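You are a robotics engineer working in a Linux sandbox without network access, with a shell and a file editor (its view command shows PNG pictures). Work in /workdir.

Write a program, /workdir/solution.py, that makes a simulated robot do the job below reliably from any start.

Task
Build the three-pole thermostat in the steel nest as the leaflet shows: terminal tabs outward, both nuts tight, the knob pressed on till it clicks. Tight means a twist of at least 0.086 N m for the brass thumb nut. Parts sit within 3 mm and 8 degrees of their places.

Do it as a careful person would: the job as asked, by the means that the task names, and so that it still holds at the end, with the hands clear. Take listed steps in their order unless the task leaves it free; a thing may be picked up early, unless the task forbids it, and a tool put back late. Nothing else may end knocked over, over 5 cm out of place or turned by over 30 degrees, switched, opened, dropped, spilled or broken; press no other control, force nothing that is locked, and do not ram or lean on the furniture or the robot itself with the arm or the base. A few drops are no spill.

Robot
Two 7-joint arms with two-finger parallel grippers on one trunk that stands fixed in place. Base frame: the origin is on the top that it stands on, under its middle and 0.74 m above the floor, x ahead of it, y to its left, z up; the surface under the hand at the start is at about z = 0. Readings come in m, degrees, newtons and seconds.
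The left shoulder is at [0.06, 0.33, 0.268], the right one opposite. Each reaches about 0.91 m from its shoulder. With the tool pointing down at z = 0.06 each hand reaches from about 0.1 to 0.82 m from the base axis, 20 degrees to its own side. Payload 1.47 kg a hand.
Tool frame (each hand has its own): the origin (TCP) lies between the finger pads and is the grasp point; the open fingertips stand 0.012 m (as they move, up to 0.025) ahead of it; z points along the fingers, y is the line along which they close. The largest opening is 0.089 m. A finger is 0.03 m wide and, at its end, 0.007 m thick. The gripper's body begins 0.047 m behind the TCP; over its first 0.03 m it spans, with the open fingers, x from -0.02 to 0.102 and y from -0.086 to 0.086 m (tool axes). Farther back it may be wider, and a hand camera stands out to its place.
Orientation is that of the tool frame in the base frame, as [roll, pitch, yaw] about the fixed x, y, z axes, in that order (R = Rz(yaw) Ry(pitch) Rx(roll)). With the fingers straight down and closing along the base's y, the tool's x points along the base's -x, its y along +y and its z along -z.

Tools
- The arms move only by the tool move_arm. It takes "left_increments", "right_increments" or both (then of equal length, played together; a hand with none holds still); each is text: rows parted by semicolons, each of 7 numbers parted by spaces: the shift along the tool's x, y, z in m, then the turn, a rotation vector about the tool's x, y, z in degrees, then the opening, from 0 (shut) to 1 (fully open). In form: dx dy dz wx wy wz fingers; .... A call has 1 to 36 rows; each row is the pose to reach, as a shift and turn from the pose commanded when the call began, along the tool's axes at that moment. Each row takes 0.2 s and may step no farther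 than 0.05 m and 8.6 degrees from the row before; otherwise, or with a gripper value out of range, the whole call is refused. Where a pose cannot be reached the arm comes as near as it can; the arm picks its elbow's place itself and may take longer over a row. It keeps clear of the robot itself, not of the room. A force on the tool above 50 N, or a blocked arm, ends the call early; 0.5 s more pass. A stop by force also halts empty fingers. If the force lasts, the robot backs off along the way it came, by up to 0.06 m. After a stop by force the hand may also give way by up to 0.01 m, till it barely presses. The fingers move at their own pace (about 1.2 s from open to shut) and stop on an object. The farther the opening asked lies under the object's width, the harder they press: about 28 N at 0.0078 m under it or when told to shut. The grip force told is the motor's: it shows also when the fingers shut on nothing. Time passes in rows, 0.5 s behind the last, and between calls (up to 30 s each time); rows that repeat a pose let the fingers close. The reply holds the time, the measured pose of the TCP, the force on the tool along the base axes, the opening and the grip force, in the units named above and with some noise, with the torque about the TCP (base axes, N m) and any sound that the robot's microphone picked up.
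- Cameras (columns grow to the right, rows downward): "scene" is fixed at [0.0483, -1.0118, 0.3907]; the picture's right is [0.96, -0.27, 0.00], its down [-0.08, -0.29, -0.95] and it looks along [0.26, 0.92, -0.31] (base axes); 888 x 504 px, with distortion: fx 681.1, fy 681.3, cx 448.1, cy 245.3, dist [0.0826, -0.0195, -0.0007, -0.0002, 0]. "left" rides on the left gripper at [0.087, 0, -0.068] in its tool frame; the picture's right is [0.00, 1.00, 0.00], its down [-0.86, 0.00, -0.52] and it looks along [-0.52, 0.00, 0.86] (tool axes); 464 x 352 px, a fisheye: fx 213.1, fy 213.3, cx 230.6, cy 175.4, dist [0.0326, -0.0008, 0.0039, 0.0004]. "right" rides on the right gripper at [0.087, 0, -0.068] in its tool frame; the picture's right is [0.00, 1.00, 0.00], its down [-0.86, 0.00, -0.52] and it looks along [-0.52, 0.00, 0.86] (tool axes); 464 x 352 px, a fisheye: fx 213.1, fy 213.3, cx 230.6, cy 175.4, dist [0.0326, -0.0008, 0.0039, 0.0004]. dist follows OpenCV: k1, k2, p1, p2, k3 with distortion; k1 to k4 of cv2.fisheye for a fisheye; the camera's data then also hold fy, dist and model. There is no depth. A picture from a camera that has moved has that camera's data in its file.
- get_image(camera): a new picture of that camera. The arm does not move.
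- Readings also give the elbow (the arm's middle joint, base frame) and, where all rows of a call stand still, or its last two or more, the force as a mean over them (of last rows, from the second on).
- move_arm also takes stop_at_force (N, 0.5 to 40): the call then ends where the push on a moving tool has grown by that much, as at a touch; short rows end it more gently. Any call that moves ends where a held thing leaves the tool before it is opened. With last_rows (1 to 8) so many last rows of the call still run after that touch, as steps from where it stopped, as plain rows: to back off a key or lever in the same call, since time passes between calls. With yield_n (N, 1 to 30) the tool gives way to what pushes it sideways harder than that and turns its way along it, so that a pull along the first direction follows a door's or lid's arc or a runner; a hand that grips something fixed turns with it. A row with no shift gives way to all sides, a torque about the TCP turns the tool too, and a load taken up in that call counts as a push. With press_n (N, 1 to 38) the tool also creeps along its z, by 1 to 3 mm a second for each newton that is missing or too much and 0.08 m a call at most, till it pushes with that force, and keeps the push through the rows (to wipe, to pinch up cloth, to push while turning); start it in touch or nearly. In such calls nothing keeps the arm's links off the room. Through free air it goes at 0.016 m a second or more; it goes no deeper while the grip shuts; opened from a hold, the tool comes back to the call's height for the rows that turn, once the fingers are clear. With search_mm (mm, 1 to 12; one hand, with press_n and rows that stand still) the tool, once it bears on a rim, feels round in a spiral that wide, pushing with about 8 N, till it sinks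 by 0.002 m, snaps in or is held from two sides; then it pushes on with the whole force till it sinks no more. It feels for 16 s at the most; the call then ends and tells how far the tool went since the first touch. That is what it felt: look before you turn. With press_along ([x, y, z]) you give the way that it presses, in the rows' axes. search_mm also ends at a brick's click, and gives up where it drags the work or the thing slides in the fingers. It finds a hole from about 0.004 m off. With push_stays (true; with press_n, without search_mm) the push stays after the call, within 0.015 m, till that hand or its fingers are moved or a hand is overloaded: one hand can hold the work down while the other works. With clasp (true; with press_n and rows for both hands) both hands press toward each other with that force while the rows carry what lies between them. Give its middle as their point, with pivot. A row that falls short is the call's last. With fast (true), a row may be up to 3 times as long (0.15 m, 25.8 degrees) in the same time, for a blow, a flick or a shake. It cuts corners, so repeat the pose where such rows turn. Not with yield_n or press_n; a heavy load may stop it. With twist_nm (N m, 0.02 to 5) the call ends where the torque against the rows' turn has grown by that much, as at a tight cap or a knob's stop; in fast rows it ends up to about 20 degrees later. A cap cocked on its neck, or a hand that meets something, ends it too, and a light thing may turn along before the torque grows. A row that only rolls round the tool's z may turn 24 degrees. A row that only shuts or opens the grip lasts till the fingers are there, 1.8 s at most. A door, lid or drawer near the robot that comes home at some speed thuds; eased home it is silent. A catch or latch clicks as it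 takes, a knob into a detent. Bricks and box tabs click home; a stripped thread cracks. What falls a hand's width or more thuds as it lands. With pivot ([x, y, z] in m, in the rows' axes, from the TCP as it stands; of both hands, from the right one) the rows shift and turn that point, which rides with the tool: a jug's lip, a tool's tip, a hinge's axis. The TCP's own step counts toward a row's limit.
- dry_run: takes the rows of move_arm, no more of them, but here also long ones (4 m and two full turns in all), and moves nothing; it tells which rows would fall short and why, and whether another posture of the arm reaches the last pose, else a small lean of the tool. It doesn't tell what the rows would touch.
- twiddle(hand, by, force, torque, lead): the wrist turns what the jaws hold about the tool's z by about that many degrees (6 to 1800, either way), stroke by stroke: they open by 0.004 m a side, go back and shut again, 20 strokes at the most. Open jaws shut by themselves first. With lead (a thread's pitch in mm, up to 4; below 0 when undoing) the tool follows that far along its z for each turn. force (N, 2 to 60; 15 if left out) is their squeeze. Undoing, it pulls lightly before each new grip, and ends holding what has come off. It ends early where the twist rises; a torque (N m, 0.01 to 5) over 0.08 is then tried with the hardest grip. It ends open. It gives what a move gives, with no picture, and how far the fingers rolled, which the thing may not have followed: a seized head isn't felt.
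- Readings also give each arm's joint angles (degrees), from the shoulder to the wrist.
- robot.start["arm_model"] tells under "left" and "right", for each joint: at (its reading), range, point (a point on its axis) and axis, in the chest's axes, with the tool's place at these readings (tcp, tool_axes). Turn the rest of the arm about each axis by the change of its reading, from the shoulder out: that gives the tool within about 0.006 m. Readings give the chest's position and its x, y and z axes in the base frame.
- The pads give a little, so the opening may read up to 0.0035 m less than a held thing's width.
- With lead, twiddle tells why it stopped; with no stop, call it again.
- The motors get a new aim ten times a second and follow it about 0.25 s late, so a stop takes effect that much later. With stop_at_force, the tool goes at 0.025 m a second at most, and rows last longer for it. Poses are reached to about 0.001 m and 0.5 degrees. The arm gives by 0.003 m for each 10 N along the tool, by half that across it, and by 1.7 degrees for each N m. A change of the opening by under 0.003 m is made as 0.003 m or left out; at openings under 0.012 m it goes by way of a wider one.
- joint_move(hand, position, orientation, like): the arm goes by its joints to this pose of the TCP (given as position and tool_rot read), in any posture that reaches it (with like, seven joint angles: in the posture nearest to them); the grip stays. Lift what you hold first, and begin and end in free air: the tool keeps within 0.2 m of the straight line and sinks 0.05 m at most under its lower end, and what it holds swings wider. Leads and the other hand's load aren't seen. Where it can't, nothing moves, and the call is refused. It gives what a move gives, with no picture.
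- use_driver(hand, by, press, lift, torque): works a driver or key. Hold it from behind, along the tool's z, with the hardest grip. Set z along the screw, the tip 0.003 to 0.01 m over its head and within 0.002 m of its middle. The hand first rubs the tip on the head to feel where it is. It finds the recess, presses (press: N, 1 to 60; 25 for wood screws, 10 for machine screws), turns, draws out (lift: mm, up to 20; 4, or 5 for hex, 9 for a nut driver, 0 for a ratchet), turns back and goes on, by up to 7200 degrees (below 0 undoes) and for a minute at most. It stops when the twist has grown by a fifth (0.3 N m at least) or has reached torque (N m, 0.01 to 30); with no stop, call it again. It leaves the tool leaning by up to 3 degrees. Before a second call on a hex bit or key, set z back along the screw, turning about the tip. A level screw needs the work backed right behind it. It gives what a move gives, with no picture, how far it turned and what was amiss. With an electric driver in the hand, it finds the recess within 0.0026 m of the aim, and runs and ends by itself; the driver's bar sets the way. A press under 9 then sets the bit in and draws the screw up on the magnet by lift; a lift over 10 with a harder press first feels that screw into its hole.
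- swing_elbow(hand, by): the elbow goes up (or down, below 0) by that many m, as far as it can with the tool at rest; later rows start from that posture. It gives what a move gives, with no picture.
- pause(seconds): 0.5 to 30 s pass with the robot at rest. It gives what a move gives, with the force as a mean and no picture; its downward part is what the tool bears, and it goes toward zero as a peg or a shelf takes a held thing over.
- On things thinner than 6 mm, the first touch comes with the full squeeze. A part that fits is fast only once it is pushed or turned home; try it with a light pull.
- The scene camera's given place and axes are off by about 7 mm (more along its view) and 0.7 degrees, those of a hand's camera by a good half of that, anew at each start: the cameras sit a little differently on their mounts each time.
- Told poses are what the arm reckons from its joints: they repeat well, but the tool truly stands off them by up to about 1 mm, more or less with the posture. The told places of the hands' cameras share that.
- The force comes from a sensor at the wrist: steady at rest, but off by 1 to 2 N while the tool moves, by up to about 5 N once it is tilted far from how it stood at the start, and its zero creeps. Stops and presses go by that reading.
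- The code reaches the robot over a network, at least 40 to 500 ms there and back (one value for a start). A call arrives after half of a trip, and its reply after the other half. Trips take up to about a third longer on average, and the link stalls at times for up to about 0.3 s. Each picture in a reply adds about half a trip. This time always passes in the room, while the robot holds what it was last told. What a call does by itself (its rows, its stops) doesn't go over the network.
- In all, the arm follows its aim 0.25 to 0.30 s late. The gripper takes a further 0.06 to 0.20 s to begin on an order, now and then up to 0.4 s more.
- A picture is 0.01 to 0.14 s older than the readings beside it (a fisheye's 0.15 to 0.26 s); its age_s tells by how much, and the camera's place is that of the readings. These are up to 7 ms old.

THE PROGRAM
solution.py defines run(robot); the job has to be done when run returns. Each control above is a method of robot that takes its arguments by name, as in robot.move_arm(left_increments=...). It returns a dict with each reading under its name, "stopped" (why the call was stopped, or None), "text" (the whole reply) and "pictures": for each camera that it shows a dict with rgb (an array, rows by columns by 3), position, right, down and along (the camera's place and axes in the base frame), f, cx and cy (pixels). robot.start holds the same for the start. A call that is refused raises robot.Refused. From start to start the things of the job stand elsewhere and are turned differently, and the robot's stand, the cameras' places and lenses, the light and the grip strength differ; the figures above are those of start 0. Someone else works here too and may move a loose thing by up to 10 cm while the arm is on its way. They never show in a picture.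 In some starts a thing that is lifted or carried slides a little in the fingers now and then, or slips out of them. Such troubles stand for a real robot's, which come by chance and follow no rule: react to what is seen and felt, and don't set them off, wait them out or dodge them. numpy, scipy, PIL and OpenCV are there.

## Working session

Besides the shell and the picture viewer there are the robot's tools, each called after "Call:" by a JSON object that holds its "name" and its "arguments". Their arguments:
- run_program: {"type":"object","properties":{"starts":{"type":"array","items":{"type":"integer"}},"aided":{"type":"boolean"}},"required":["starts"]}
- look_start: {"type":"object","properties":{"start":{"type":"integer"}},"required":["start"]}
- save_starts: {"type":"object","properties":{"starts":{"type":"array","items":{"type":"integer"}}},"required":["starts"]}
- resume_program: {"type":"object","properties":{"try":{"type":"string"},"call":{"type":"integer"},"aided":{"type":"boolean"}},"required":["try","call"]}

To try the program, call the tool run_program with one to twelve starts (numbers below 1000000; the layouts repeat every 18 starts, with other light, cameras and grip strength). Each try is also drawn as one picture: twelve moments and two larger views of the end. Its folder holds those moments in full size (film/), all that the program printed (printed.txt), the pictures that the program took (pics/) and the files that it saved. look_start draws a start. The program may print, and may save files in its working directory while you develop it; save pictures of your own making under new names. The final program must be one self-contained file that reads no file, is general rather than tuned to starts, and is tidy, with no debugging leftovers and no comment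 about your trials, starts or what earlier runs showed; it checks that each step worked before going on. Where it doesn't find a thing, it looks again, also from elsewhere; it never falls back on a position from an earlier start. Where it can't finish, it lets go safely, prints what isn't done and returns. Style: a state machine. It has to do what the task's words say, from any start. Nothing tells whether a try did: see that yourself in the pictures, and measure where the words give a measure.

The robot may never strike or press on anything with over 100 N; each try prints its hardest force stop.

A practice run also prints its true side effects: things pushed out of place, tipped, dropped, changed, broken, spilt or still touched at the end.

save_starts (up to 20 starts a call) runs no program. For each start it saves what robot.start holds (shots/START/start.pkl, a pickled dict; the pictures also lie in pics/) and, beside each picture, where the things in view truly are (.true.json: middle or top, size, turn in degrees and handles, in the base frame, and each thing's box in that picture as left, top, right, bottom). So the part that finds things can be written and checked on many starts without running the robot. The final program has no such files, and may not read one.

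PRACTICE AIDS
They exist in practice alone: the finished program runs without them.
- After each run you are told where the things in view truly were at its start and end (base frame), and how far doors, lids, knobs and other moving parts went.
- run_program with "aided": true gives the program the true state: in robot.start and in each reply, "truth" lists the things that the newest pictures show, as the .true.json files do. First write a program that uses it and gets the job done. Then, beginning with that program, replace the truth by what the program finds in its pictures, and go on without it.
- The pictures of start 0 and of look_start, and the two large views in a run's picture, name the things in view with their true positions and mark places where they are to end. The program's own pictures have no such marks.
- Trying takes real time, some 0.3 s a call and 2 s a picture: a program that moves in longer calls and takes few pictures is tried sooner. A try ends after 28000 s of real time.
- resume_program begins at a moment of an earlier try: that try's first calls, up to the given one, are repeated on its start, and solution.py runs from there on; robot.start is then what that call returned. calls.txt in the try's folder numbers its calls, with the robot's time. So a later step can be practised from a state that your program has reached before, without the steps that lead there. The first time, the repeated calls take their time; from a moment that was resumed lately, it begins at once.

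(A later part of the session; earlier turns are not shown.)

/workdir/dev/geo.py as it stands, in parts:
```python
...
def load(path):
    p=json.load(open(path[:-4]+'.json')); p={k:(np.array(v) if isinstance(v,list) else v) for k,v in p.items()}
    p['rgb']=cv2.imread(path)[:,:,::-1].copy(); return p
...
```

```bash
cd /workdir/dev; cat find.py; cat ls.sh; cat fake.py; cat /tmp/sub.py
```

```text
from parts import *
from dataclasses import dataclass
from functools import cached_property
from scipy import ndimage

FLOOR = -1
SURE, AWAY_FROM_HOME = 0.62, 0.85


class Probes:
    """Groups of points, each with the material that a picture should show there and a weight."""

    def __init__(self, groups):
        points, materials, weights = zip(*groups)
        self.groups, self.points = groups, np.concatenate(points)
        self.sizes = np.array([len(p) for p in points])
        self.starts = np.cumsum(self.sizes) - self.sizes
        self.material = np.repeat(materials, self.sizes)
        self.weights = np.array(weights) / sum(weights)

    def fewer(self, stride):
        return Probes([(points[::stride], material, weight) for points, material, weight in self.groups])

    def score(self, likeness, seen):
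        """From 0 to 1, how well all groups are borne out; what is out of sight counts as doubtful."""
        share = np.add.reduceat(np.where(seen, likeness, 0.35), self.starts, axis=-1) / self.sizes
        return np.exp(np.log(0.06 + 0.94 * share) @ self.weights)


def square_grid(centre, size, cell):
    """A level grid that reaches so many cells to each side of the centre."""
    ticks = np.arange(-size, size + 1) * cell
    return centre + np.stack([*np.meshgrid(ticks, ticks), np.zeros((len(ticks),) * 2)], -1)


def thinned(points, count):
    return points[np.random.default_rng(0).permutation(len(points))[:count]]


def probes_from_above(solids):
    """Probes on the faces that the solids turn upward, the largest first, and on the floor all round them."""
    radius = np.linalg.norm(surface(solids, 5)[:, :2], axis=1).max() + 10
    ticks, cell = np.linspace(-radius, radius, 120, retstep=True)
    grid = np.stack([*np.meshgrid(ticks, ticks), np.full((120, 120), 10.0)], -1)
    eye = np.array([0, 0, 4000.0])
    rays = unit(grid - eye).reshape(-1, 3)
    depth, _, number = cast(solids, eye, rays)
    points, number = (eye + depth[:, None] * rays).reshape(grid.shape), number.reshape(120, 120)
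    faces = []
    for i, solid in enumerate(solids):
        inset = ndimage.distance_transform_edt(number == i) * cell
        area = np.sum(number == i) * cell ** 2
        if solid.material != UNKNOWN and area > 35:
            face = points[inset > min(2.0, 0.45 * inset.max())]
            faces.append((thinned(face, int(np.clip(0.8 * area ** 0.5, 4, 30))), solid.material, area ** 0.4))
    away, (rows, columns) = ndimage.distance_transform_edt(number < 0, return_indices=True)
    points[..., 2] = points[rows, columns, 2]
    halo = points[(away * cell > 4.5) & (away * cell < 8.5)]
    sectors = np.array_split(halo[np.argsort(np.arctan2(halo[:, 1], halo[:, 0]))], 6)
    weight = sum(face[2] for face in faces) / 7
    return Probes(sorted(faces, key=lambda face: -face[2]) + [(thinned(s, 8), FLOOR, weight) for s in sectors])


class Kind:
    """One sort of thing. It looks the same when turned by 'period' degrees (0: by any angle)."""

    def __init__(self, name, solids, period, count=1, home="mat", rests=()):
        self.name, self.solids, self.period, self.count = name, solids, period, count
        self.rests = [rot(X, tilt) @ rot(Z, turn) for tilt, turn in ((0, 0), *rests, (180, 0))]
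        self.home = MATERIALS.index(home)
        self.cloud = surface(solids, 4.0)
        self.radius = np.linalg.norm(self.cloud[:, :2], axis=1).max()
        self.height = self.cloud[:, 2].max()
        self.middle = Z * self.height / 2
        self.reach = np.linalg.norm(self.cloud - self.middle, axis=1).max()

    def resting(self, place, rotation):
        """The pose with this rotation in which it touches the floor, with its middle over the place."""
        offset = rotation @ self.middle * (1, 1, 0) + Z * np.min(self.cloud @ rotation[2])
        return frame(place - offset, rotation=rotation)

    def settled(self, rotations):
        """The tilt at which the thing comes to rest when it is let go in each of the rotations."""
        centre = np.average([s.pose[:3, 3] for s in self.solids], axis=0, weights=[np.prod(s.half) for s in self.solids])
        levers, ups = self.cloud - centre, np.array(rotations)[:, 2, :3]
        for _ in range(80):
            foot = levers[np.argmin(ups @ levers.T, axis=1)]
            ups = unit(ups + 0.04 * unit(foot - dot(foot, ups)[:, None] * ups))
        return np.degrees(np.arccos(ups[:, 2]))

    @cached_property
    def probes(self):
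        return probes_from_above(self.solids)


@dataclass(eq=False)
class Thing:
    """A thing at its place; 'score' tells how surely it was seen there and 'pixel' how finely.
    A fallen thing does not stand upright on the mat or in a tray."""
    kind: Kind
    pose: np.ndarray
    score: float = 1.0
    pixel: float = 9.0
    fallen: bool = False

    @property
    def place(self):
        return self.pose[:3, 3]

    @property
    def middle(self):
        return apply(self.pose, self.kind.middle)

    @property
    def solids(self):
        return placed(self.kind.solids, self.pose)

    @property
    def cloud(self):
        return apply(self.pose, self.kind.cloud)


def solids_of(things):
    return [solid for thing in things for solid in thing.solids]


def floor_under(places, trays):
    """The height and material of what bears a thing at each place."""
    height, material = np.zeros(places.shape[:-1]), np.full(places.shape[:-1], MAT)
    for tray in trays:
        bottom = tray.kind.solids[0]
        inside = np.all(abs(apply(inv(tray.pose), places)[..., :2]) < bottom.half[:2], axis=-1)
        height[inside], material[inside] = TRAY_FLOOR, bottom.material
    return height, material


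class Scan:
    """A view told apart into materials, less the pixels that known solids cover."""

    def __init__(self, view, known):
        self.view, self.rays = view, view.rays(2)
        self.free = np.ones(view.rgb.shape[:2], bool)
        self.cover(view.hand + known)
        colours = view.rgb[::2, ::2][(self.rays[..., 2] < -0.6) & self.free[::2, ::2]]
        green = colours[colours[:, 1] > 1.08 * colours[:, [0, 2]].max(1)]
        mat = np.median(green, axis=0) if len(green) > 200 else PALETTE[MAT] - 6
        tint = np.log((cv2.GaussianBlur(view.rgb, (0, 0), 0.6) + 6) / (mat + 6)).astype(np.float32) @ TO_TINT.T
        misfit = np.stack([np.sum(((tint - m) / s) ** 2, -1) for m, s in zip(TINT_MEAN, TINT_SPREAD)])
        misfit[UNKNOWN] = 14
        likeness = np.exp(-0.25 * (misfit - misfit.min(0)))
        self.likeness = np.array([(layer + cv2.dilate(layer, np.ones((3, 3)))) / 2 for layer in likeness])

    def cover(self, solids):
        hit = cast(solids, self.view.eye, self.rays.reshape(-1, 3))[2].reshape(self.rays.shape[:2]) >= 0
        self.free &= cv2.resize(hit.astype(np.uint8), self.free.shape[::-1], interpolation=cv2.INTER_NEAREST) == 0

    def read(self, points, material):
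        """How much the points look like their materials, and which of them are seen at all."""
        pixels, inside = self.view.project(points)
        u, v = (np.where(inside, pixels[..., k] + 0.5, 0).astype(int) for k in (0, 1))
        return self.likeness[material, v, u], inside & self.free[v, u]

    def shows(self, points, reach):
        """Which of the points lie in plain view, steeply below the camera and within the reach."""
        offsets = points - self.view.eye
        distance = np.linalg.norm(offsets, axis=-1)
        return self.read(points, MAT)[1] & (distance < reach) & (offsets[..., 2] < -0.55 * distance)

    def scores(self, probes, places, yaw, floors):
        """How well the probes are borne out at each of the places."""
        points, halo = places[:, None] + probes.points @ rot(Z, yaw).T, probes.material == FLOOR
        likeness, seen = self.read(points, np.where(halo, floors[:, None], probes.material))
        points[..., 2] = places[:, 2:]
        low, low_seen = self.read(points[:, halo], floors[:, None])
        likeness[:, halo] = np.maximum(likeness[:, halo] * seen[:, halo], low * low_seen)
        seen[:, halo] &= low_seen
        return probes.score(likeness, seen)

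    def colour(self, thing, trays):
        """How well the colours bear out a thing; one away from where its kind is kept counts less."""
        floors = floor_under(thing.place[None], trays)[1]
        score = self.scores(thing.kind.probes, thing.place[None], yaw_of(thing.pose), floors)[0]
        return score * (1 if floors[0] == thing.kind.home else AWAY_FROM_HOME)

    def candidates(self, kind, trays, reach):
        """Poses where the colours suit the kind, the likeliest first."""
        (face, material, _), eye = kind.probes.groups[0], self.view.eye
        step = np.clip(kind.radius / 10, 1.8, 6)
        grid = square_grid(eye, int(min(reach, 1.5 * eye[2]) / step), step)
        grid[..., 2], floors = floor_under(grid, trays)
        likeness, seen = self.read(grid + Z * face[0, 2], material)
        size = 2 * int(np.linalg.norm(face[:, :2], axis=1).min() / step) + 1
        chosen = cv2.dilate((seen & (likeness > 0.5)).astype(np.uint8), np.ones((size, size))) > 0
        chosen[chosen] = self.shows(grid[chosen] + Z * face[0, 2], reach)
        places, floors = grid[chosen], floors[chosen]
        yaws = np.arange(0, max(kind.period, 1), 10 if kind.radius > 30 else 15, dtype=float)
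        for probes, stride, most in ((kind.probes.fewer(3), 2, 120 * kind.count), (kind.probes, 1, None)):
            if not len(places):
                return []
            scores = np.array([self.scores(probes, places, yaw, floors) for yaw in yaws[::stride]])
            order = np.argsort(-scores.max(0))[:most]
            places, floors, scores = places[order], floors[order], scores[:, order]
        best, found = scores.max(0) * np.where(floors == kind.home, 1, AWAY_FROM_HOME), []
        while best.max() > 0.45 and len(found) < kind.count + 3:
            i = np.argmax(best)
            found.append(frame(places[i], yaws[np.argmax(scores[:, i])]))
            best[np.linalg.norm(places - places[i], axis=1) < 0.8 * kind.radius + 6] = 0
        return found

    def bare(self, points, supports):
        """How much the points look like the mat or the support behind them, and which of them are seen at all."""
        behind = cast(solids_of(supports), self.view.eye, unit(points - self.view.eye).reshape(-1, 3))[1]
        return self.read(points, behind.reshape(points.shape[:-1]))

    def patches(self, kind, supports, reach):
        """Places that show something of the kind's size and material, however it may lie."""
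        eye, bulk = self.view.eye, kind.solids[0]
        grid = square_grid(eye * (1, 1, 0) + 8 * Z, int(min(reach / 1.5, eye[2])), 1.5)
        shown = self.shows(grid, reach) & (self.bare(grid, supports)[0] < 0.4)
        labels, count = ndimage.label(ndimage.binary_opening(shown, np.ones((4, 4))))
        blobs = [grid[labels == i] for i in range(1, count + 1)]
        face = np.prod(np.sort(2 * bulk.half)[1:]) / 1.5 ** 2
        rays = unit(np.reshape([blob.mean(0) - eye for blob in blobs if 0.3 < len(blob) / face < 5
                                and self.read(blob, bulk.material)[0].mean() > 0.35], (-1, 3)))
        return eye + rays * (cast(solids_of(supports), eye, rays)[0] + 8 / rays[:, 2])[:, None] - 6 * Z

    def overlaps(self, kind, poses, centre, cell, play, supports):
        """How much of the picture each pose explains, for each shift of up to 'play' cells along y and x."""
        eye, size = self.view.eye, int(1.5 * kind.reach / cell)
        grid, rays, result = square_grid(centre, size + play, cell), unit(square_grid(centre, size, cell) - eye), []
        floor, seen = self.bare(grid, supports)
        gains = {s.material: (self.read(grid, s.material)[0] - floor) * seen for s in kind.solids}
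        for pose in poses:
            solids = placed(kind.solids, pose)
            depth, material, number = (a.reshape(rays.shape[:2]) for a in cast(solids, eye, rays.reshape(-1, 3)))
            upward = np.zeros(number.shape, bool)
            for i, solid in enumerate(solids):
                upward[number == i] = normals_of(solid, eye + (depth[..., None] * rays)[number == i])[:, 2] > 0.5
            layers = [(gain, upward & (material == key)) for key, gain in gains.items()]
            layers.append(((0.6 - 0.9 * floor) * seen, (number >= 0) & ~upward))
            result.append(sum(cv2.matchTemplate(gain.astype(np.float32), mask.astype(np.float32), cv2.TM_CCORR)
                              for gain, mask in layers))
        return np.array(result) * cell ** 2

    def examine(self, kind, pose, trays):
        """The thing of this kind that best fits the picture near the pose, scored by its colours and outline."""
        pixel = np.linalg.norm(pose[:3, 3] - self.view.eye) / self.view.focal[0]
        wide = np.clip(kind.radius / 8 / pixel, 3, 10)
        if kind.radius < 30:
            pose = matched([self], kind, [pose @ frame(yaw=yaw) for yaw in range(0, kind.period or 1, 10)], 8, trays)[0]
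        found = fit([self.view], kind.solids, pose, (3, 3, 0.01, 0.01, 0.01, 6 if kind.period else 0.01),
                    solids_of(trays), reaches=(round(wide), round(0.6 * wide + 1), 3, 2))
        thing = Thing(kind, found.pose, pixel=pixel)
        thing.score = self.colour(thing, trays) ** 0.65 * found.quality ** 0.35
        thing.info = round(self.colour(thing, trays), 2), round(found.quality, 2), int(found.count)  #dev
        return thing

    def things(self, kinds, trays, reach, guesses=()):
        """The things of these kinds that the view shows; the surest claims its pixels first."""
        found, accepted = [self.examine(thing.kind, thing.pose, trays) for thing in guesses], []
        for kind in kinds:
            found += [self.examine(kind, pose, trays) for pose in self.candidates(kind, trays, reach)]
        self.rejected = found  #dev
        colours = [self.colour(thing, trays) for thing in found]
        for thing, colour in sorted(zip(found, colours), key=lambda pair: -pair[0].score * pair[0].kind.radius ** 0.08):
            if thing.score > SURE and self.colour(thing, trays) > 0.8 * colour:
                accepted.append(thing)
                self.cover(thing.solids[1:] if thing.kind.name.endswith("tray") else thing.solids)
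        return accepted


def matched(scans, kind, poses, reach, supports, rises=(0,)):
    """The poses, each shifted as suits it best; the one that explains most of the pictures comes first."""
    centre, view = apply(poses[0], kind.middle), scans[0].view
    cell = max(0.6 * np.linalg.norm(centre - view.eye) / view.focal[0], kind.radius / 30)
    play, totals = int(reach / cell) + 1, 0
    for scan in scans:
        overlaps, ray = scan.overlaps(kind, poses, centre, cell, play, supports), centre - scan.view.eye
        steps = np.round(np.outer(rises, ray[1::-1]) / ray[2] / cell).astype(int)
        totals = totals + np.stack([np.roll(overlaps, step, axis=(1, 2)) for step in steps], 1)
    options = []
    for pose, total in zip(poses, totals):
        level, row, column = np.unravel_index(np.argmax(total), total.shape)
        options.append((total.max(), frame(((column - play) * cell, (row - play) * cell, rises[level])) @ pose))
    return [pose for _, pose in sorted(options, key=lambda option: -option[0])]


def find_anyhow(scans, kinds, spot, supports, others):
    """The thing near the spot that best fits all the scans, in whatever way it lies."""
    views, options = [scan.view for scan in scans], []

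    def best_after(kind, seeds):
        for seed in seeds:
            about = frame(apply(seed, kind.middle))
            found = fit(views, kind.solids, seed, (2, 2, 2, 8, 8, 8), others, about, (5, 4, 3, 3, 2, 2))
            area = sum(scan.overlaps(kind, [found.pose], about[:3, 3], kind.reach / 30, 0, supports).item() for scan in scans)
            options.append((Thing(kind, found.pose, found.quality), max(area, 1), found.count + 1))
        things, areas, counts = zip(*options)
        merits = [thing.score / 2 - 0.06 * (tilt_of(thing.pose) > 120) for thing in things]
        return things[np.argmax(np.divide(areas, max(areas)) + np.divide(counts, 2 * max(counts)) + merits)]

    for kind in kinds:
        for rest in kind.rests:
            yaws = range(0, 360 if abs(rest[2, 2]) < 0.99 else kind.period or 1, 15)
            poses = [kind.resting(spot, rot(Z, yaw) @ rest) for yaw in yaws]
            best = best_after(kind, matched(scans, kind, poses, 12 + kind.radius / 2, supports, (-8, -4, 0, 4, 9))[:2])
    turns = [rot(X, flip) @ rot(Z, turn) for flip in (0, 180) for turn in range(0, best.kind.period or 1, 90)]
    middle = best.kind.middle
    return best_after(best.kind, [best.pose @ frame(middle - turn @ middle, rotation=turn) for turn in turns])
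#!/bin/bash
# ls.sh RUN_startN FROM TO : stray log
awk -v a=${2:-0} -v b=${3:-9999} '$1>=a && $1<=b' /workdir/runs/$1/log.txt | grep "studied\|TROUBLE\|tilted\|DROP\|plan.*\*\|plan.*None\|give_up\|leant\| rolled \| lies \[\|suspects \[\[\|NOT SEATED\|width.*off${X:+\|$X}" | grep -v "width 1[04].[0-9]0 \|width 9.[89]\|width 13.9\|~ twiddle" | sed 's/array//; s/  */ /g; s/^ \([0-9]*\) [0-9.]* /\1 /; s/stopped in row.*left the tool.*/LEFT TOOL/' | cut -c1-${W:-165}
import sys; sys.path.insert(0,'/workdir/dev')
from tools import *
import job as J, bench as B
from job import *
class Fake:
    class Refused(Exception): pass
    def __init__(s,n):
        s.start=pickle.load(open(f'/workdir/shots/{n}/start.pkl','rb')); s.r=dict(s.start); s.r['text']=''; s.r['stopped']=None
        s.ch={h:Chain(s.start['arm_model'][h],np.array(s.start['chest position'])*1000) for h in('left','right')}; s.t=0
    def T(s,h): return frame(np.array(s.r[h+'_position'])*1000,rotation=Rotation.from_euler('xyz',s.r[h+'_tool_rot'],degrees=True).as_matrix())
    def set(s,h,T,q=None):
        s.r=dict(s.r); s.r[h+'_position']=T[:3,3]/1000; s.r[h+'_tool_rot']=Rotation.from_matrix(T[:3,:3]).as_euler('xyz',degrees=True)
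        if q is not None: s.r[h+'_joint angles']=q
    def move_arm(s,**k):
        h='left' if 'left_increments' in k else 'right'; rows=np.array([r.split() for r in k[h+'_increments'].split(';')],float); T0=s.T(h); last=np.zeros(6)
        q=np.array(s.r[h+'_joint angles']); P=frame()
        for r in rows:
            D=from_twist(r[:6]*(1000,1000,1000,1,1,1)); d,a=apart(P,D); P=D
            if d>50 or a>8.6: raise s.Refused('step %.1f %.1f'%(d,a))
            if d+a>1e-3:
                Q=s.ch[h].postures(T0@D,np.arange(-170,171.,2))
                if len(Q): q=Q[np.argmin(np.linalg.norm(Q-q,axis=1)+0.3*posture_cost(Q))]
                else: print('   unreachable row',h,(T0@D)[:3,3].round())
        s.set(h,T0@D,q); s.t+=0.2*len(rows)+0.7; s.r['time']=s.t
        s.r[h+'_gripper_width']=max(rows[-1,6]*0.0889,s.width/1000 if rows[-1,6]==0 else 0); return s.r
    def swing_elbow(s,hand,by): return s.r
    def joint_move(s,hand,position,orientation,like):
        s.set(hand,s.ch[hand].forward(np.array(like)),np.array(like)); s.swings+=1; return s.r
class Test(Job):
    def orient(s):
        s.bench.lay_out(*FURN[s.n]); s.bench.loose=[Thing(KINDS[k],P) for k,P in layout(s.n)]; s.bench.seen_from[:]=100
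        s.bench.take_in=lambda arm,view,e=None: e
        for a in s.arms: a.look=lambda: None
        return s.calibrate
    def calibrate(s):
        for a in sorted(s.arms,key=lambda arm: np.linalg.norm(arm.pose[:3, 3] - s.bench.nest.place)):
            s.bring(a,s.bench.over_nest(a,250),88.9); s.bring(a,s.bench.over_nest(a,50),88.9)
        s.uncalibrated=[]; return s.choose
    def search(s): s.notes.append('NOPLAN '+s.step.name); s.todo[0]=s.step; s.seat=s.bench.fitted(s.step.base)[0].pose@s.step.seat; s.bench.loose=[t for t in s.bench.loose if t is not next((t for t in s.bench.loose if t.kind is s.step.kind),None)]; return s.check
    def grasp(s):
        s.link.robot.width=s.plan.grip.width; p=s.plan
        s.notes.append('%s%s%d%s'%(s.step.name[:2],p.arm.name[0].upper(),p.cost,'' if p.turn is not None else '*shift(%d,%d)'%tuple(p.goal[:2,3])))
        return super().grasp()
    def locate_load(s,*a,**k): pass
    def align(s): s.seat=s.plan.goal; s.arm.go(s.seat@s.plan.hold); s.arm.grip(s.plan.grip.width+s.step.release); s.arm.load=None; s.arm.go(raised(s.arm.aim,20)); return s.check
    def check(s):
        s.bench.assembly.append(Thing(s.step.kind,s.seat)); s.todo.pop(0); s.tries.clear(); return s.choose
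FURN=pickle.load(open('/workdir/dev/furn.pkl','rb'))
if __name__=='__main__':
    verbose='-v' in sys.argv; DEV['save']=False
    for n in [int(a) for a in sys.argv[1:] if a!='-v']:
        t=time.time(); r=Fake(n); r.swings=0; r.width=0; j=Test(r); j.n=n; j.notes=[]; DEV['job']=j; DEV['file']=sys.stdout if verbose else None
        j.run(j.orient); print(n,'t%.0f cpu%.0f sw%d'%(r.t,time.time()-t,r.swings),*j.notes,flush=True)
def sub(path, pairs):
    s=open(path).read()
    for a,b in pairs:
        assert s.count(a)==1, (path, s.count(a), a[:70])
        s=s.replace(a,b)
    open(path,'w').write(s)
def between(path, start, end, new):
    s=open(path).read(); a=s.index(start); b=s.index(end,a) if end else len(s)
    open(path,'w').write(s[:a]+new+s[b:])
```

```bash
cd /workdir; ls runs | tail -15; cd dev; ./ls.sh 040_start221 | wc -l
```

```text
038_start2127
039_start149
039_start2001
040_start200
040_start201
040_start202
040_start203
040_start204
040_start205
040_start206
040_start207
040_start208
040_start209
040_start219
040_start221
29
```

```bash
cd /workdir/dev; ./ls.sh 040_start221; grep -n "== \|plan\|width" ../runs/040_start221/log.txt | grep -n -i -A12 "choose bracket" | cut -c1-220 | head -40
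```

```text
40 plan left body(157,-186,31|0.90) (8.5, 32, 35.0, 0.0) 22.50 cost 64.55 None [141.9 -95.49 0. 0. -0. 31.28] leans 0.00 0.00
55 width 8.30 tool off [-0.65 0.54 -0.15 -0.1 0. -0.01]
70 width 54.10 tool off [-0.04 0.14 -0.17 -0. 0.1 -0.12]
222 width 0.00 tool off [ 0.07 -0.01 -0.29 -0.1 -0.1 -0.02]
222 TROUBLE the fingers did not get hold of the terminal
226 suspects [[283.0, 98.0, -1.0], [300.0, 107.0, -1.0]]
362 width 24.00 tool off [ 0.2 -0.01 0.28 -0. 0. -0.1 ]
386 width 32.50 tool off [-0.11 0.14 -0.21 -0.1 0.1 -0.11]
397 plan left brac(790,21,52|0.99) (6, 16, 0.0, 0.0) 20 cost 69.16 None [660.73 107.53 0. -0. -0. 51.64] leans 30.00 30.00
405 width 5.60 tool off [ 0.12 0.07 -0.18 0.16 0.1 0.42]
406 TROUBLE LEFT TOOL
410 plan left brac(792,21,49|0.99) (6, 16, 0.0, 0.0) 20 cost 56.29 None [660.73 107.53 0. -0. 0. 48.63] leans 30.00 30.00
416 width 5.60 tool off [ 0.51 0.52 -0.07 -0.02 -0.1 0.04]
432 width 39.90 tool off [-0.02 0.36 0.15 0.1 -0.1 0.13]
433 TROUBLE LEFT TOOL
437 suspects [[740.0, -139.0, -1.0], [661.0, 98.0, -1.0]]
452 studied [661.02 97.99 -1. ] 3 ('brac(667,98,-10|0.30)', 169.0, ([666.52, 100.98, 11.82]))
475 studied [ 740.27 -139.12 -1. ] 3 ('brac(710,-109,163|0.16)', 169.0, ([ 712.45, -108.28, 7.72]))
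485 suspects [[697.0, -140.0, -1.0]]
506 studied [ 696.74 -140.3 -1. ] 3 ('brac(686,-159,80|0.15)', 5.0, ([ 685.25, -157.73, 23.48]))
541 studied [662.05 104.87 0. ] 3 ('brac(664,99,33|0.30)', 152.0, ([659.83, 105.57, 14.42]))
589 suspects [[501.0, -23.0, 7.0]]
604 studied [500.73 -23.23 6.63] 3 ('brac(514,3,178|0.93)', 8.0, ([515.25, 4.61, 14.08]))
610 TROUBLE no free way for the left hand
630 TROUBLE no free way for the right hand
634 TROUBLE no free way for the right hand
638 TROUBLE no free way for the right hand
682 TROUBLE no free way for the left hand
686 == give_up bracket
156:495: 397  798.1 == choose bracket
157-497: 397  798.1 == approach bracket
158-498: 397  798.1 plan left brac(790,21,52|0.99) (6, 16, 0.0, 0.0) 20 cost 69.16 None [660.73 107.53   0.    -0.    -0.    51.64] leans 30.00 30.00
159-502: 401  806.7 == grasp bracket
160-504: 405  816.4 width 5.60 tool off [ 0.12  0.07 -0.18  0.16  0.1   0.42]
161-505: 405  816.4 == carry bracket
162-509: 406  818.2 == recover bracket
163-510: 409  824.4 == survey bracket
164:513: 410  824.4 == choose bracket
165-515: 410  824.4 == approach bracket
166-516: 410  824.4 plan left brac(792,21,49|0.99) (6, 16, 0.0, 0.0) 20 cost 56.29 None [660.73 107.53   0.    -0.     0.    48.63] leans 30.00 30.00
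167-520: 412  828.9 == grasp bracket
168-522: 416  838.7 width 5.60 tool off [ 0.51  0.52 -0.07 -0.02 -0.1   0.04]
169-523: 416  838.7 == carry bracket
170-526: 420  847.5 == set_down bracket
171:529: 423  855.7 == choose bracket
172-531: 423  855.7 == approach bracket
173-532: 423  855.7 plan left brac(661,108,49|1.00) (40, 2, 0.0, 0.0) 54 cost 21.47 0 [500.36  30.38  67.73  -0.01  -0.01  -0.23] leans 0.00 0.00
174-538: 428  864.4 == grasp bracket
175-540: 432  873.5 width 39.90 tool off [-0.02  0.36  0.15  0.1  -0.1   0.13]
176-541: 432  873.5 == carry bracket
177-545: 433  875.9 == recover bracket
178-546: 436  881.5 == survey bracket
179:549: 437  881.5 == choose bracket
180-551: 437  881.5 == inspect bracket
181:566: 452  915.5 == choose bracket
182-568: 452  915.5 == inspect bracket
183:584: 475  969.1 == choose bracket
184-586: 475  969.1 == search bracket
185:595: 485  993.4 == choose bracket
186-597: 485  993.4 == inspect bracket
187:613: 506 1037.9 == choose bracket
188-615: 506 1037.9 == search bracket
189:622: 510 1049.6 == choose bracket
190-624: 510 1049.6 == search bracket
191:629: 513 1054.8 == choose bracket
192-631: 513 1054.8 == search bracket
193:639: 522 1076.2 == choose bracket
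194-641: 522 1076.2 == search bracket
195:646: 525 1081.5 == choose bracket
```

```bash
cd /workdir/dev; sed -n 495,566p ../runs/040_start221/log.txt | cut -c1-260; ls ../runs/040_start221/ | sed -n 1,200p | tr '\n' ' ' | cut -c1-1500
```

```text
 397  798.1 == choose bracket
 397  798.1 blue(310,-68,5|0.91) yell(288,163,27|0.92) nut(790,-89,-0|0.95) brac(790,21,52|0.99) nut(599,33,-0|0.68) knob(697,-136,0|0.88)
 397  798.1 == approach bracket
 397  798.1 plan left brac(790,21,52|0.99) (6, 16, 0.0, 0.0) 20 cost 69.16 None [660.73 107.53   0.    -0.    -0.    51.64] leans 30.00 30.00
 397  798.1 route left [501.  28. 124.] [787.  22.  85.] [23. 56. -0. 68.  1. 26. -1.]
 401  806.7       picture 051_approach wall 977 cpu 71
 401  806.7 shown brac(791,19,52|0.86) (0.8, 0.99, 145)
 401  806.7 == grasp bracket
 404  814.3       ~ move_arm {'stop_at_force': 9} z 45.8 F [0.1, 0.8, 0.1] w 20.1 []
 405  816.4 width 5.60 tool off [ 0.12  0.07 -0.18  0.16  0.1   0.42]
 405  816.4 == carry bracket
 405  816.4 route left [789.  20.  98.] [658. 109.  98.] [ 17.  28.   4. 116.   0.   7.  -4.]
 406  818.2       ~ move_arm {} z 97.9 F [0.0, 0.9, 0.0] w 0.0 ['stopped in row 6 (left hand): the held thing left the tool; the commanded pose is now the measured one']
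 406  818.2 TROUBLE stopped in row 6 (left hand): the held thing left the tool; the commanded pose is now the measured one
 406  818.2 == recover bracket
 409  824.4 == survey bracket
 410  824.4       picture 052_survey wall 990 cpu 73
 410  824.4 suspects []
 410  824.4 == choose bracket
 410  824.4 blue(310,-68,5|0.91) yell(288,163,27|0.92) nut(599,33,-0|0.68) knob(697,-136,0|0.88) nut(790,-88,-0|0.97) brac(792,21,49|0.99)
 410  824.4 == approach bracket
 410  824.4 plan left brac(792,21,49|0.99) (6, 16, 0.0, 0.0) 20 cost 56.29 None [660.73 107.53   0.    -0.     0.    48.63] leans 30.00 30.00
 410  824.4 route left [789.  20. 150.] [790.  23.  85.] [21. 57.  2. 66.  1. 27. -5.]
 412  828.9       picture 053_approach wall 997 cpu 76
 412  828.9 shown brac(792,22,49|0.85) (0.79, 1.0, 96)
 412  828.9 == grasp bracket
 415  836.6       ~ move_arm {'stop_at_force': 9} z 45.8 F [0.0, 0.9, 0.2] w 20.1 []
 416  838.7 width 5.60 tool off [ 0.51  0.52 -0.07 -0.02 -0.1   0.04]
 416  838.7 == carry bracket
 416  838.7 route left [789.  23.  98.] [659. 109.  98.] [ 11.  28.   9. 116.  -0.   7.  -8.]
 418  843.6       q [ 20.  41.   1.  93.   7.  17. -11.]
 420  847.5 == set_down bracket
 421  850.1       ~ move_arm {'stop_at_force': 6} z 60.2 F [0.1, 0.7, -0.7] w 5.6 []
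 422  853.8       ~ move_arm {'stop_at_force': 5} z 45.8 F [0.0, 0.9, 0.3] w 5.6 ["stopped in row 14 (left hand): the force on the tool changed by as much as was asked; the commanded pose now lies on the row's line, as far along as t"]
 423  855.7 == choose bracket
 423  855.7 blue(310,-68,5|0.91) yell(288,163,27|0.92) nut(599,33,-0|0.68) knob(697,-136,0|0.88) nut(790,-88,-0|0.97) brac(661,108,49|1.00)
 423  855.7 == approach bracket
 423  855.7 plan left brac(661,108,49|1.00) (40, 2, 0.0, 0.0) 54 cost 21.47 0 [500.36  30.38  67.73  -0.01  -0.01  -0.23] leans 0.00 0.00
 423  855.7 route left [659. 109.  81.] [661. 108. 124.] [20. 39.  0. 79. -0. 62. 69.]
 425  860.2       q [ 28.  36. -10.  95.  13.  37.  25.]
 426  862.7       q [ 33.  40. -18.  78.  13.  63.  62.]
 428  864.4       picture 054_approach wall 1028 cpu 78
 428  864.4 shown brac(661,108,49|0.95) (0.94, 0.99, 226)
 428  864.4 == grasp bracket
 431  871.5       ~ move_arm {'stop_at_force': 9} z 26.0 F [0.1, 0.7, 0.2] w 54.1 []
 432  873.5 width 39.90 tool off [-0.02  0.36  0.15  0.1  -0.1   0.13]
 432  873.5 == carry bracket
 432  873.5 route left [661. 107. 126.] [500.  30. 126.] [ 34.  18.   0. 111.   0.  51.  34.]
 433  875.9       ~ move_arm {} z 125.6 F [0.1, 0.6, 0.0] w 7.1 ['stopped in row 9 (left hand): the held thing left the tool; the commanded pose is now the measured one']
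 433  875.9 TROUBLE stopped in row 9 (left hand): the held thing left the tool; the commanded pose is now the measured one
 433  875.9 == recover bracket
 436  881.5 == survey bracket
 437  881.5       picture 055_survey wall 1041 cpu 79
 437  881.5 suspects [[740.0, -139.0, -1.0], [661.0, 98.0, -1.0]]
 437  881.5 == choose bracket
 437  881.5 blue(310,-68,5|0.91) yell(288,163,27|0.92) knob(697,-136,0|0.88) nut(790,-88,-0|0.97) nut(600,34,0|0.96)
 437  881.5 == inspect bracket
 437  881.5 route left [661. 107. 150.] [678. 112.  68.] [13. 60.  1. 51. 15. 81. 50.]
 438  885.2       q [17. 61. -7. 50. 22. 82. 47.]
 440  886.6       picture 056_inspect wall 1046 cpu 80
 440  886.6 route left [678. 112.  68.] [657.  76.  68.] [ 31.  51.  -2.  68. -18.  69. -63.]
 442  893.1       q [ 24.  55.  -3.  60.  -0.  74. -10.]
 443  896.7       q [ 28.  51.   2.  68. -22.  70. -61.]
 445  898.1       picture 057_inspect wall 1054 cpu 81
 445  898.1 route left [657.  76.  68.] [644. 112. 116.] [ 23.  26.  -4. 108.  18.  28. 145.]
 447  904.2       q [ 31.  45.  -6.  78.  -7.  58. -11.]
 448  907.5       q [ 34.  39. -13.  88.   9.  48.  39.]
 449  910.8       q [ 40.  34. -21.  98.  24.  40.  88.]
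 450  913.8       q [ 46.  29. -29. 107.  38.  33. 133.]
 452  915.5       picture 058_inspect wall 1067 cpu 82
 452  915.5 studied [661.02  97.99  -1.  ] 3 ('brac(667,98,-10|0.30)', 169.0, array([666.52, 100.98,  11.82]))
 452  915.5 == choose bracket
001_calibrate.pkl 002_calibrate.pkl 003_calibrate.pkl 004_calibrate.pkl 005_calibrate.pkl 006_calibrate.pkl 007_calibrate.pkl 008_calibrate.pkl 009_search.pkl 010_approach.pkl 011_approach.pkl 012_align.pkl 013_check.pkl 014_approach.pkl 015_align.pkl 016_check.pkl 017_approach.pkl 018_align.pkl 019_check.pkl 020_approach.pkl 021_align.pkl 022_check.pkl 023_approach.pkl 024_align.pkl 025_check.pkl 026_approach.pkl 027_align.pkl 028_check.pkl 029_approach.pkl 030_survey.pkl 031_approach.pkl 032_align.pkl 033_check.pkl 034_approach.pkl 035_align.pkl 036_check.pkl 037_approach.pkl 038_align.pkl 039_check.pkl 040_approach.pkl 041_align.pkl 042_align.pkl 043_check.pkl 044_approach.pkl 045_align.pkl 046_check.pkl 047_approach.pkl 048_approach.pkl 049_align.pkl 050_check.pkl 051_approach.pkl 052_survey.pkl 053_approach.pkl 054_approach.pkl 055_survey.pkl 056_inspect.pkl 057_inspect.pkl 058_inspect.pkl 059_inspect.pkl 060_inspect.pkl 061_inspect.pkl 062_search.pkl 063_inspect.pkl 064_inspect.pkl 065_inspect.pkl 066_search.pkl 067_search.pkl 068_search.pkl 069_search.pkl 070_approach.pkl 071_inspect.pkl 072_inspect.pkl 073_inspect.pkl 074_search.pkl 075_search.pkl 076_search.pkl 077_search.pkl 078_search.pkl 079_search.pkl 080_search.pkl 081_search.pkl 082_search.pkl 083_search.pkl 084_search.pkl 085_search.pkl 086_search.pkl 087_search.pkl 088_search.pkl 089_inspect.pkl 090_inspect.pkl 091_inspect.pkl 092_survey.pkl 093_search.pkl 094_search.pkl 095_search.pkl 096_search.pkl 097_surv
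```

```bash
cd /workdir/dev; cat tools.py; python - <<'E'
from tools import *
import pickle,cv2
ims=[]
for n in ('054_approach','055_survey','056_inspect','057_inspect','058_inspect','053_approach'):
    d=pickle.load(open(f'/workdir/runs/040_start221/{n}.pkl','rb')); ims.append(cv2.imdecode(d['rgb'],1)[...,::-1])
cv2.imwrite('/tmp/a.png',np.vstack([np.hstack(ims[:3]),np.hstack(ims[3:])]))
E
```

```text
from kinds import *
import pickle, json, glob, time
np.set_printoptions(precision=2,suppress=True,linewidth=190)
KINDS={k.name:k for k in TRAYS+PARTS}
OFF=dict(terminal=(0,5,0),capsule=(0,-2.5,0))
def poses(things):
    out=[]
    for t in things:
        k=t['name'].split()[-1]
        if k in KINDS: out.append((k,frame((t['centre'][0]*1000,t['centre'][1]*1000,t['foot_top_z'][0]*1000),t['yaw'])@frame(OFF.get(k,(0,0,0)))))
    return out
def layout(n):
    seen={}
    for c in ('scene','left','right'):
        for t in json.load(open(f'/workdir/shots/{n%18}/pics/000_{c}.true.json'))['things']: seen[(t['name'],tuple(t['centre']))]=t
    return poses(seen.values())
def campose(p):
    u,_,vt=np.linalg.svd(np.array([p["right"],p["down"],p["along"]],float).T)
    return frame(np.array(p["position"],float)*1000,rotation=u@vt)
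def start_view(n,h):
    s=pickle.load(open(f'/workdir/shots/{n}/start.pkl','rb'))
    T=frame(np.array(s[h+'_position'])*1000,rotation=Rotation.from_euler('xyz',s[h+'_tool_rot'],degrees=True).as_matrix())
    return View(s['pictures'][h],T,inv(T)@campose(s['pictures'][h]),finger_model(88.9)+knuckle_model(88.9))
def restore(path):
    d=pickle.load(open(path,'rb')); v=View.__new__(View); v.__dict__.update(d)
    v.rgb=(cv2.imdecode(v.rgb,1) if v.rgb.ndim<3 else v.rgb).astype(np.float32)
    v.hand=[Solid(*s) for s in d.get('hand',d.get('fingers'))]
    K=dict(KINDS,nest=NEST)
    for k in ('load','assembly','loose'):
        if k in d: setattr(v,k,[Thing(K[n],*r) for n,*r in d[k]])
    for k in ('furniture','other'):
        if k in d: setattr(v,k,[Solid(*s) for s in d[k]])
    return v
def overlay(v,solids,others=(),n=480):
    E=visible_edges(v,solids,others); s,wt=measure(v,E,2)
    px,_=v.project(surface(solids,5))
    lo=px.min(0)-10; hi=px.max(0)+10; zoom=n/max(hi-lo); lo=(lo+hi)/2-n/zoom/2; px,_=v.project(E.point)
    im=cv2.warpAffine(v.rgb,np.array([[1/zoom,0,lo[0]],[0,1/zoom,lo[1]]]),(n,n),flags=cv2.INTER_CUBIC|cv2.WARP_INVERSE_MAP)
    im=(255*(im.clip(0,255)/255)**0.7).astype(np.uint8)
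    for i,a in enumerate((px-lo)*zoom if len(s) else []):
        cv2.circle(im,(int(a[0]*16),int(a[1]*16)),16,(0,255,255) if abs(s[i])<1 and wt[i]>0.1 else (255,0,0),-1,cv2.LINE_AA,4)
    return np.ascontiguousarray(im[::-1,::-1,::-1])
def grid(ims,w):
    ims=list(ims)
    while len(ims)%w: ims.append(np.zeros_like(ims[0]))
    return np.vstack([np.hstack(ims[i:i+w]) for i in range(0,len(ims),w)])
```

View /tmp/a.png

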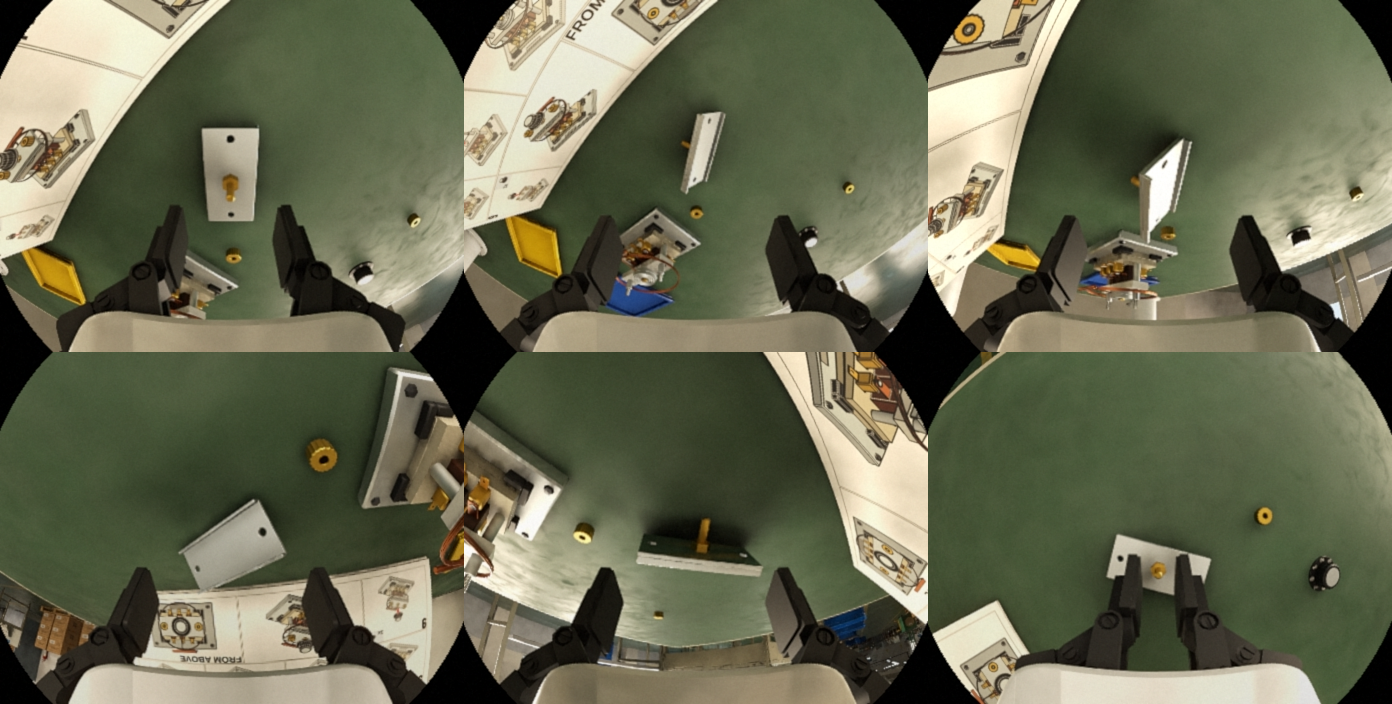

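```bash
cd /workdir/dev; cat xself.py xstart.py xrec.py; cat build.py; grep -n "nut 2" ../runs/040_start201/log.txt | head -3; grep -A22 "choose nut 2" ../runs/040_start201/log.txt | head -40 | cut -c1-250
```

```text
from job import *
def rows_text(arm, poses):
    return ";".join(" ".join(f"{v:.5f}" for v in [*(to_twist(inv(arm.aim) @ T) / (1000, 1000, 1000, 1, 1, 1)), 0.34]) for T in poses)
def run(robot):
    DEV["file"] = open("log.txt", "w")
    job = Job(robot); DEV["job"] = job
    job.orient(); left, right = job.arms
    job.park(left); job.park(right)
    out = []
    S = np.array([60, -330, 0.])
    def probe(arm, tag):
        for bearing in (45, 80):
            for z in (20, 90, 170):
                for yaw in (bearing, bearing + 90, bearing - 90, bearing + 180):
                    for lean in (0, 25, -25):
                        poses = [pointing_down(S + r * rot(Z, bearing) @ X + z * Z, yaw, lean) for r in range(300, 79, -10)]
                        first = line(arm.aim, poses[0], 1000.0)
                        first = first[len(first) // 3::len(first) // 3 + 1] + first[-1:]
                        try:
                            r = robot.dry_run(**{arm.name + "_increments": rows_text(arm, first + poses)})
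                            out.append((tag, bearing, z, yaw, lean, len(first), r["text"], arm.joints, job.bench.other(arm).joints))
                        except robot.Refused as e:
                            out.append((tag, bearing, z, yaw, lean, len(first), "REFUSED " + str(e), arm.joints, None))
    job.bring(left, pointing_down((300, -60, 200), 90), 30)
    probe(left, "other")
    job.bring(right, pointing_down((280, -130, 200), 90), 30)
    probe(right, "own")
    pickle.dump(out, open("self.pkl", "wb"))
    print(out[0][6]); print(out[-1][6])
from job import *
_find_leaflet = find_leaflet
def find_leaflet(views, nest):
    return _find_leaflet(views, nest) if len(views) > DEV["views"] else None
class Short(Job):
    def go_on(self):
        super().go_on()
        if len(self.todo) < 15: self.todo = []
        return self.choose
def run(robot):
    DEV["file"] = open("log.txt", "w"); DEV["views"] = 8 * (round(robot.start["left_position"][0], 3) == 0.369)
    job = Short(robot); DEV["job"] = job
    job.run(job.orient)
    print("joint moves", DEV["jm"])
from job import *
DROPS = {}
MOST_TRIES["search"] = 10
_find_leaflet = find_leaflet
def find_leaflet(views, nest):
    return _find_leaflet(views, nest) if len(views) > 8 else None
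class Dropper(Job):
    def carry(self):
        arm, bench, rng = self.arm, self.bench, self.rng
        if DROPS.get(self.step.name) and arm.load.kind is self.step.kind and self.plan.turn is not None:
            mode = DROPS.pop(self.step.name)
            if mode == "seat":
                super().carry()
                arm.go(frame(rot(Z, rng.uniform(0, 360)) @ X * rng.uniform(0, 35) + Z * rng.uniform(12, 25)) @ arm.aim)
                way = unit((arm.aim[:3, 3] - self.source[:3, 3]) * (1, 1, 0)) / 3
            else:
                arm.go(raised(arm.aim, rng.uniform(95, 135) - arm.aim[2, 3]))
                way = (bench.nest.place - arm.aim[:3, 3]) * (1, 1, 0); far = np.linalg.norm(way); way = rot(Z, rng.uniform(-30, 30)) @ way / far
                if mode == "mid":
                    arm.go(frame(way * rng.uniform(0.3, 1) * np.clip(far - 110, 1, 200)) @ arm.aim)
                else:
                    way = Z / 2
            arm.opening = arm.width + rng.choice([4, 12])
            log("DROPPING", self.step.name, mode, arm.aim[:3, 3])
            arm.move(line(arm.aim, frame(way * 30) @ arm.aim @ frame(yaw=rng.uniform(-10, 10)), 16))
            arm.grip(0)
            raise Trouble("let go on purpose")
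        return super().carry()
    def go_on(self):
        log("DONE", self.step.name, dict(self.tries))
        return super().go_on()
    def give_up(self):
        log("give_up", self.step.name, dict(self.tries))
        if self.arm.load or self.step.kind in (BODY, BRACKET, YOKE):
            return super().give_up()
        self.todo.pop(0); self.bench.shunned.clear(); self.bench.suspects.clear(); self.tries.clear(); self.hints = []
        return self.choose
def run(robot):
    DEV["file"] = open("log.txt", "w"); DEV["most"] = 4200
    job = Dropper(robot); DEV["job"] = job
    job.rng = rng = np.random.default_rng(int(robot.start["right_joint angles"][0] * 10) % 1000 + 7)
    for name in ("terminal 1", "terminal 5", "bridge 2", str(rng.choice(["yoke", "capsule", "bracket"])), "nut 1", "nut 2", "knob"):
        DROPS[name] = str(rng.choice(["source", "mid", "seat"]))
    log("DROPS", DROPS)
    job.run(job.orient)
"""python build.py [final | resume PATH]"""
import sys,re
mode=sys.argv[1] if len(sys.argv)>1 else 'dev'
mods='kin devlog vis parts find kinds arm space steps bench job'.split()
if mode=='final': mods.remove('devlog')
if mode=='exp': mods.append(sys.argv[2])
imports=[];body=[]
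for m in mods:
    keep=[]
    for l in open(f'/workdir/dev/{m}.py').read().split('\n'):
        if re.match(r'from \w+ import \*',l) or mode=='final' and l.endswith('#dev'): continue
        if re.match(r'(import |from \S+ import )',l):
            if l not in imports: imports.append(l)
            continue
        keep.append(l)
    body.append('\n'.join(keep).strip('\n'))
head=''
if mode!='final': body.insert(0,'RESUME = %r'%(sys.argv[2] if mode=='resume' else None))
open('/workdir/solution.py','w').write(head+'\n'.join(imports)+'\n\n'+'\n\n\n'.join(body)+'\n')
552: 429  942.7 == choose nut 2
554: 429  942.7 == search nut 2
561: 434  950.0 == choose nut 2
 429  942.7 == choose nut 2
 429  942.7 blue(596,38,170|0.87) yell(561,-150,30|0.88) knob(159,238,-0|0.87)
 429  942.7 == search nut 2
 429  942.7 search [155.37  85.18   8.  ] 160 True
 429  942.7 route right [365. -31. 159.] [155.  85. 168.] [ 76.  -4.   2. 132.   0.  52.  10.]
 432  948.5 posture off by [-37.  -1.  37.   0.   4.   0.  -3.] (0.7992590217832097, 0.3000000000000006)
 433  950.0       jm off [-12.  -0.  11.   0.   1.   0.  -1.]
 434  950.0       picture 056_search wall 1222 cpu 125
 434  950.0 suspects []
 434  950.0 == choose nut 2
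 434  950.0 blue(596,38,170|0.87) yell(561,-150,30|0.88) knob(159,238,-0|0.75)
 434  950.0 == search nut 2
 434  950.0 search [ 75.95 -35.2    8.  ] 160 True
 434  950.0 route right [155.  85. 168.] [ 340. -330.  300.] [ -0. -40.   0. 139.   0.  80.   0.]
 437  956.6 route left [240. 544. 300.] [ 76. -35. 168.] [ 89. -16.  -2. 144.  -1.  52.  42.]
 443  967.8       picture 057_search wall 1237 cpu 126
 443  967.8 suspects []
 443  967.8 == choose nut 2
 443  967.8 blue(596,38,170|0.87) yell(561,-150,30|0.88) knob(159,238,-0|0.75) nut(80,-218,0|0.89)
 443  967.8 == approach nut 2
 443  967.8 plan right nut(80,-218,0|0.89) (16, 2.5, 0.0, 8) 30 cost 147.73 None [275.56  45.77   0.     0.     0.   -45.  ] leans 45.00 45.00
 443  967.8 route left [ 76. -35. 168.] [240. 544. 300.] [-50. -40.  -0. 139.  -0.  80.   0.]
 447  996.1 elbow 21.12 [ 16. -42. -30. 139. -20.  79.  28.]
 448  997.3       ~ swing_elbow {'by': 0.021122062955829052} z 277.0 F [0.3, 0.1, -1.1] w 88.8 []
 448  997.3 elbow now None [ -3. -37. -15. 140.  -9.  76.  18.] (0.43711079768341876, 0.09248399913971822)
 449  999.6 elbow 16.87 [-17. -45. -23. 139. -16.  83.  18.]
 450 1000.7       ~ swing_elbow {'by': 0.016865557978735127} z 300.1 F [0.3, 0.2, -0.8] w 88.8 []
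 450 1000.7 elbow now None [-35. -41. -11. 139.  -7.  81.   8.] (0.14059299350679594, 0.19382745496177878)
 450 1000.7 route right [ 340. -330.  300.] [  85. -201.   80.] [ -4. -62.  87. 153.  41.  98. 135.]
 452 1006.8       q [ -1. -53.  58. 149.  27.  91.  94.]
 454 1008.4       picture 058_approach wall 1292 cpu 146
 454 1008.4 shown nut(79,-217,0|0.97) (0.95, 1.0, 38)
 454 1008.4 == grasp nut 2
 457 1031.6       near 7 move_arm right [ -7. -67.  98. 154.  51.  96. 132.]
 457 1031.6       ~ move_arm {'stop_at_force': 9} z 31.8 F [0.0, -0.5, -0.2] w 29.6 []
 458 1033.4       near 7 move_arm right [ -7. -67.  98. 154.  51.  96. 132.]
 458 1033.4 width 15.90 tool off [-0.19  0.03 -0.17  0.1  -0.1   0.  ]
 458 1033.4 == carry nut 2
 458 1033.4 route right [  81. -208.  167.] [284.  51. 132.] [   9.   54.   61.   87.  -17.  101. -135.]
 459 1036.6       q [ 20. -24.  60. 158.  16.  83. 164.]
```

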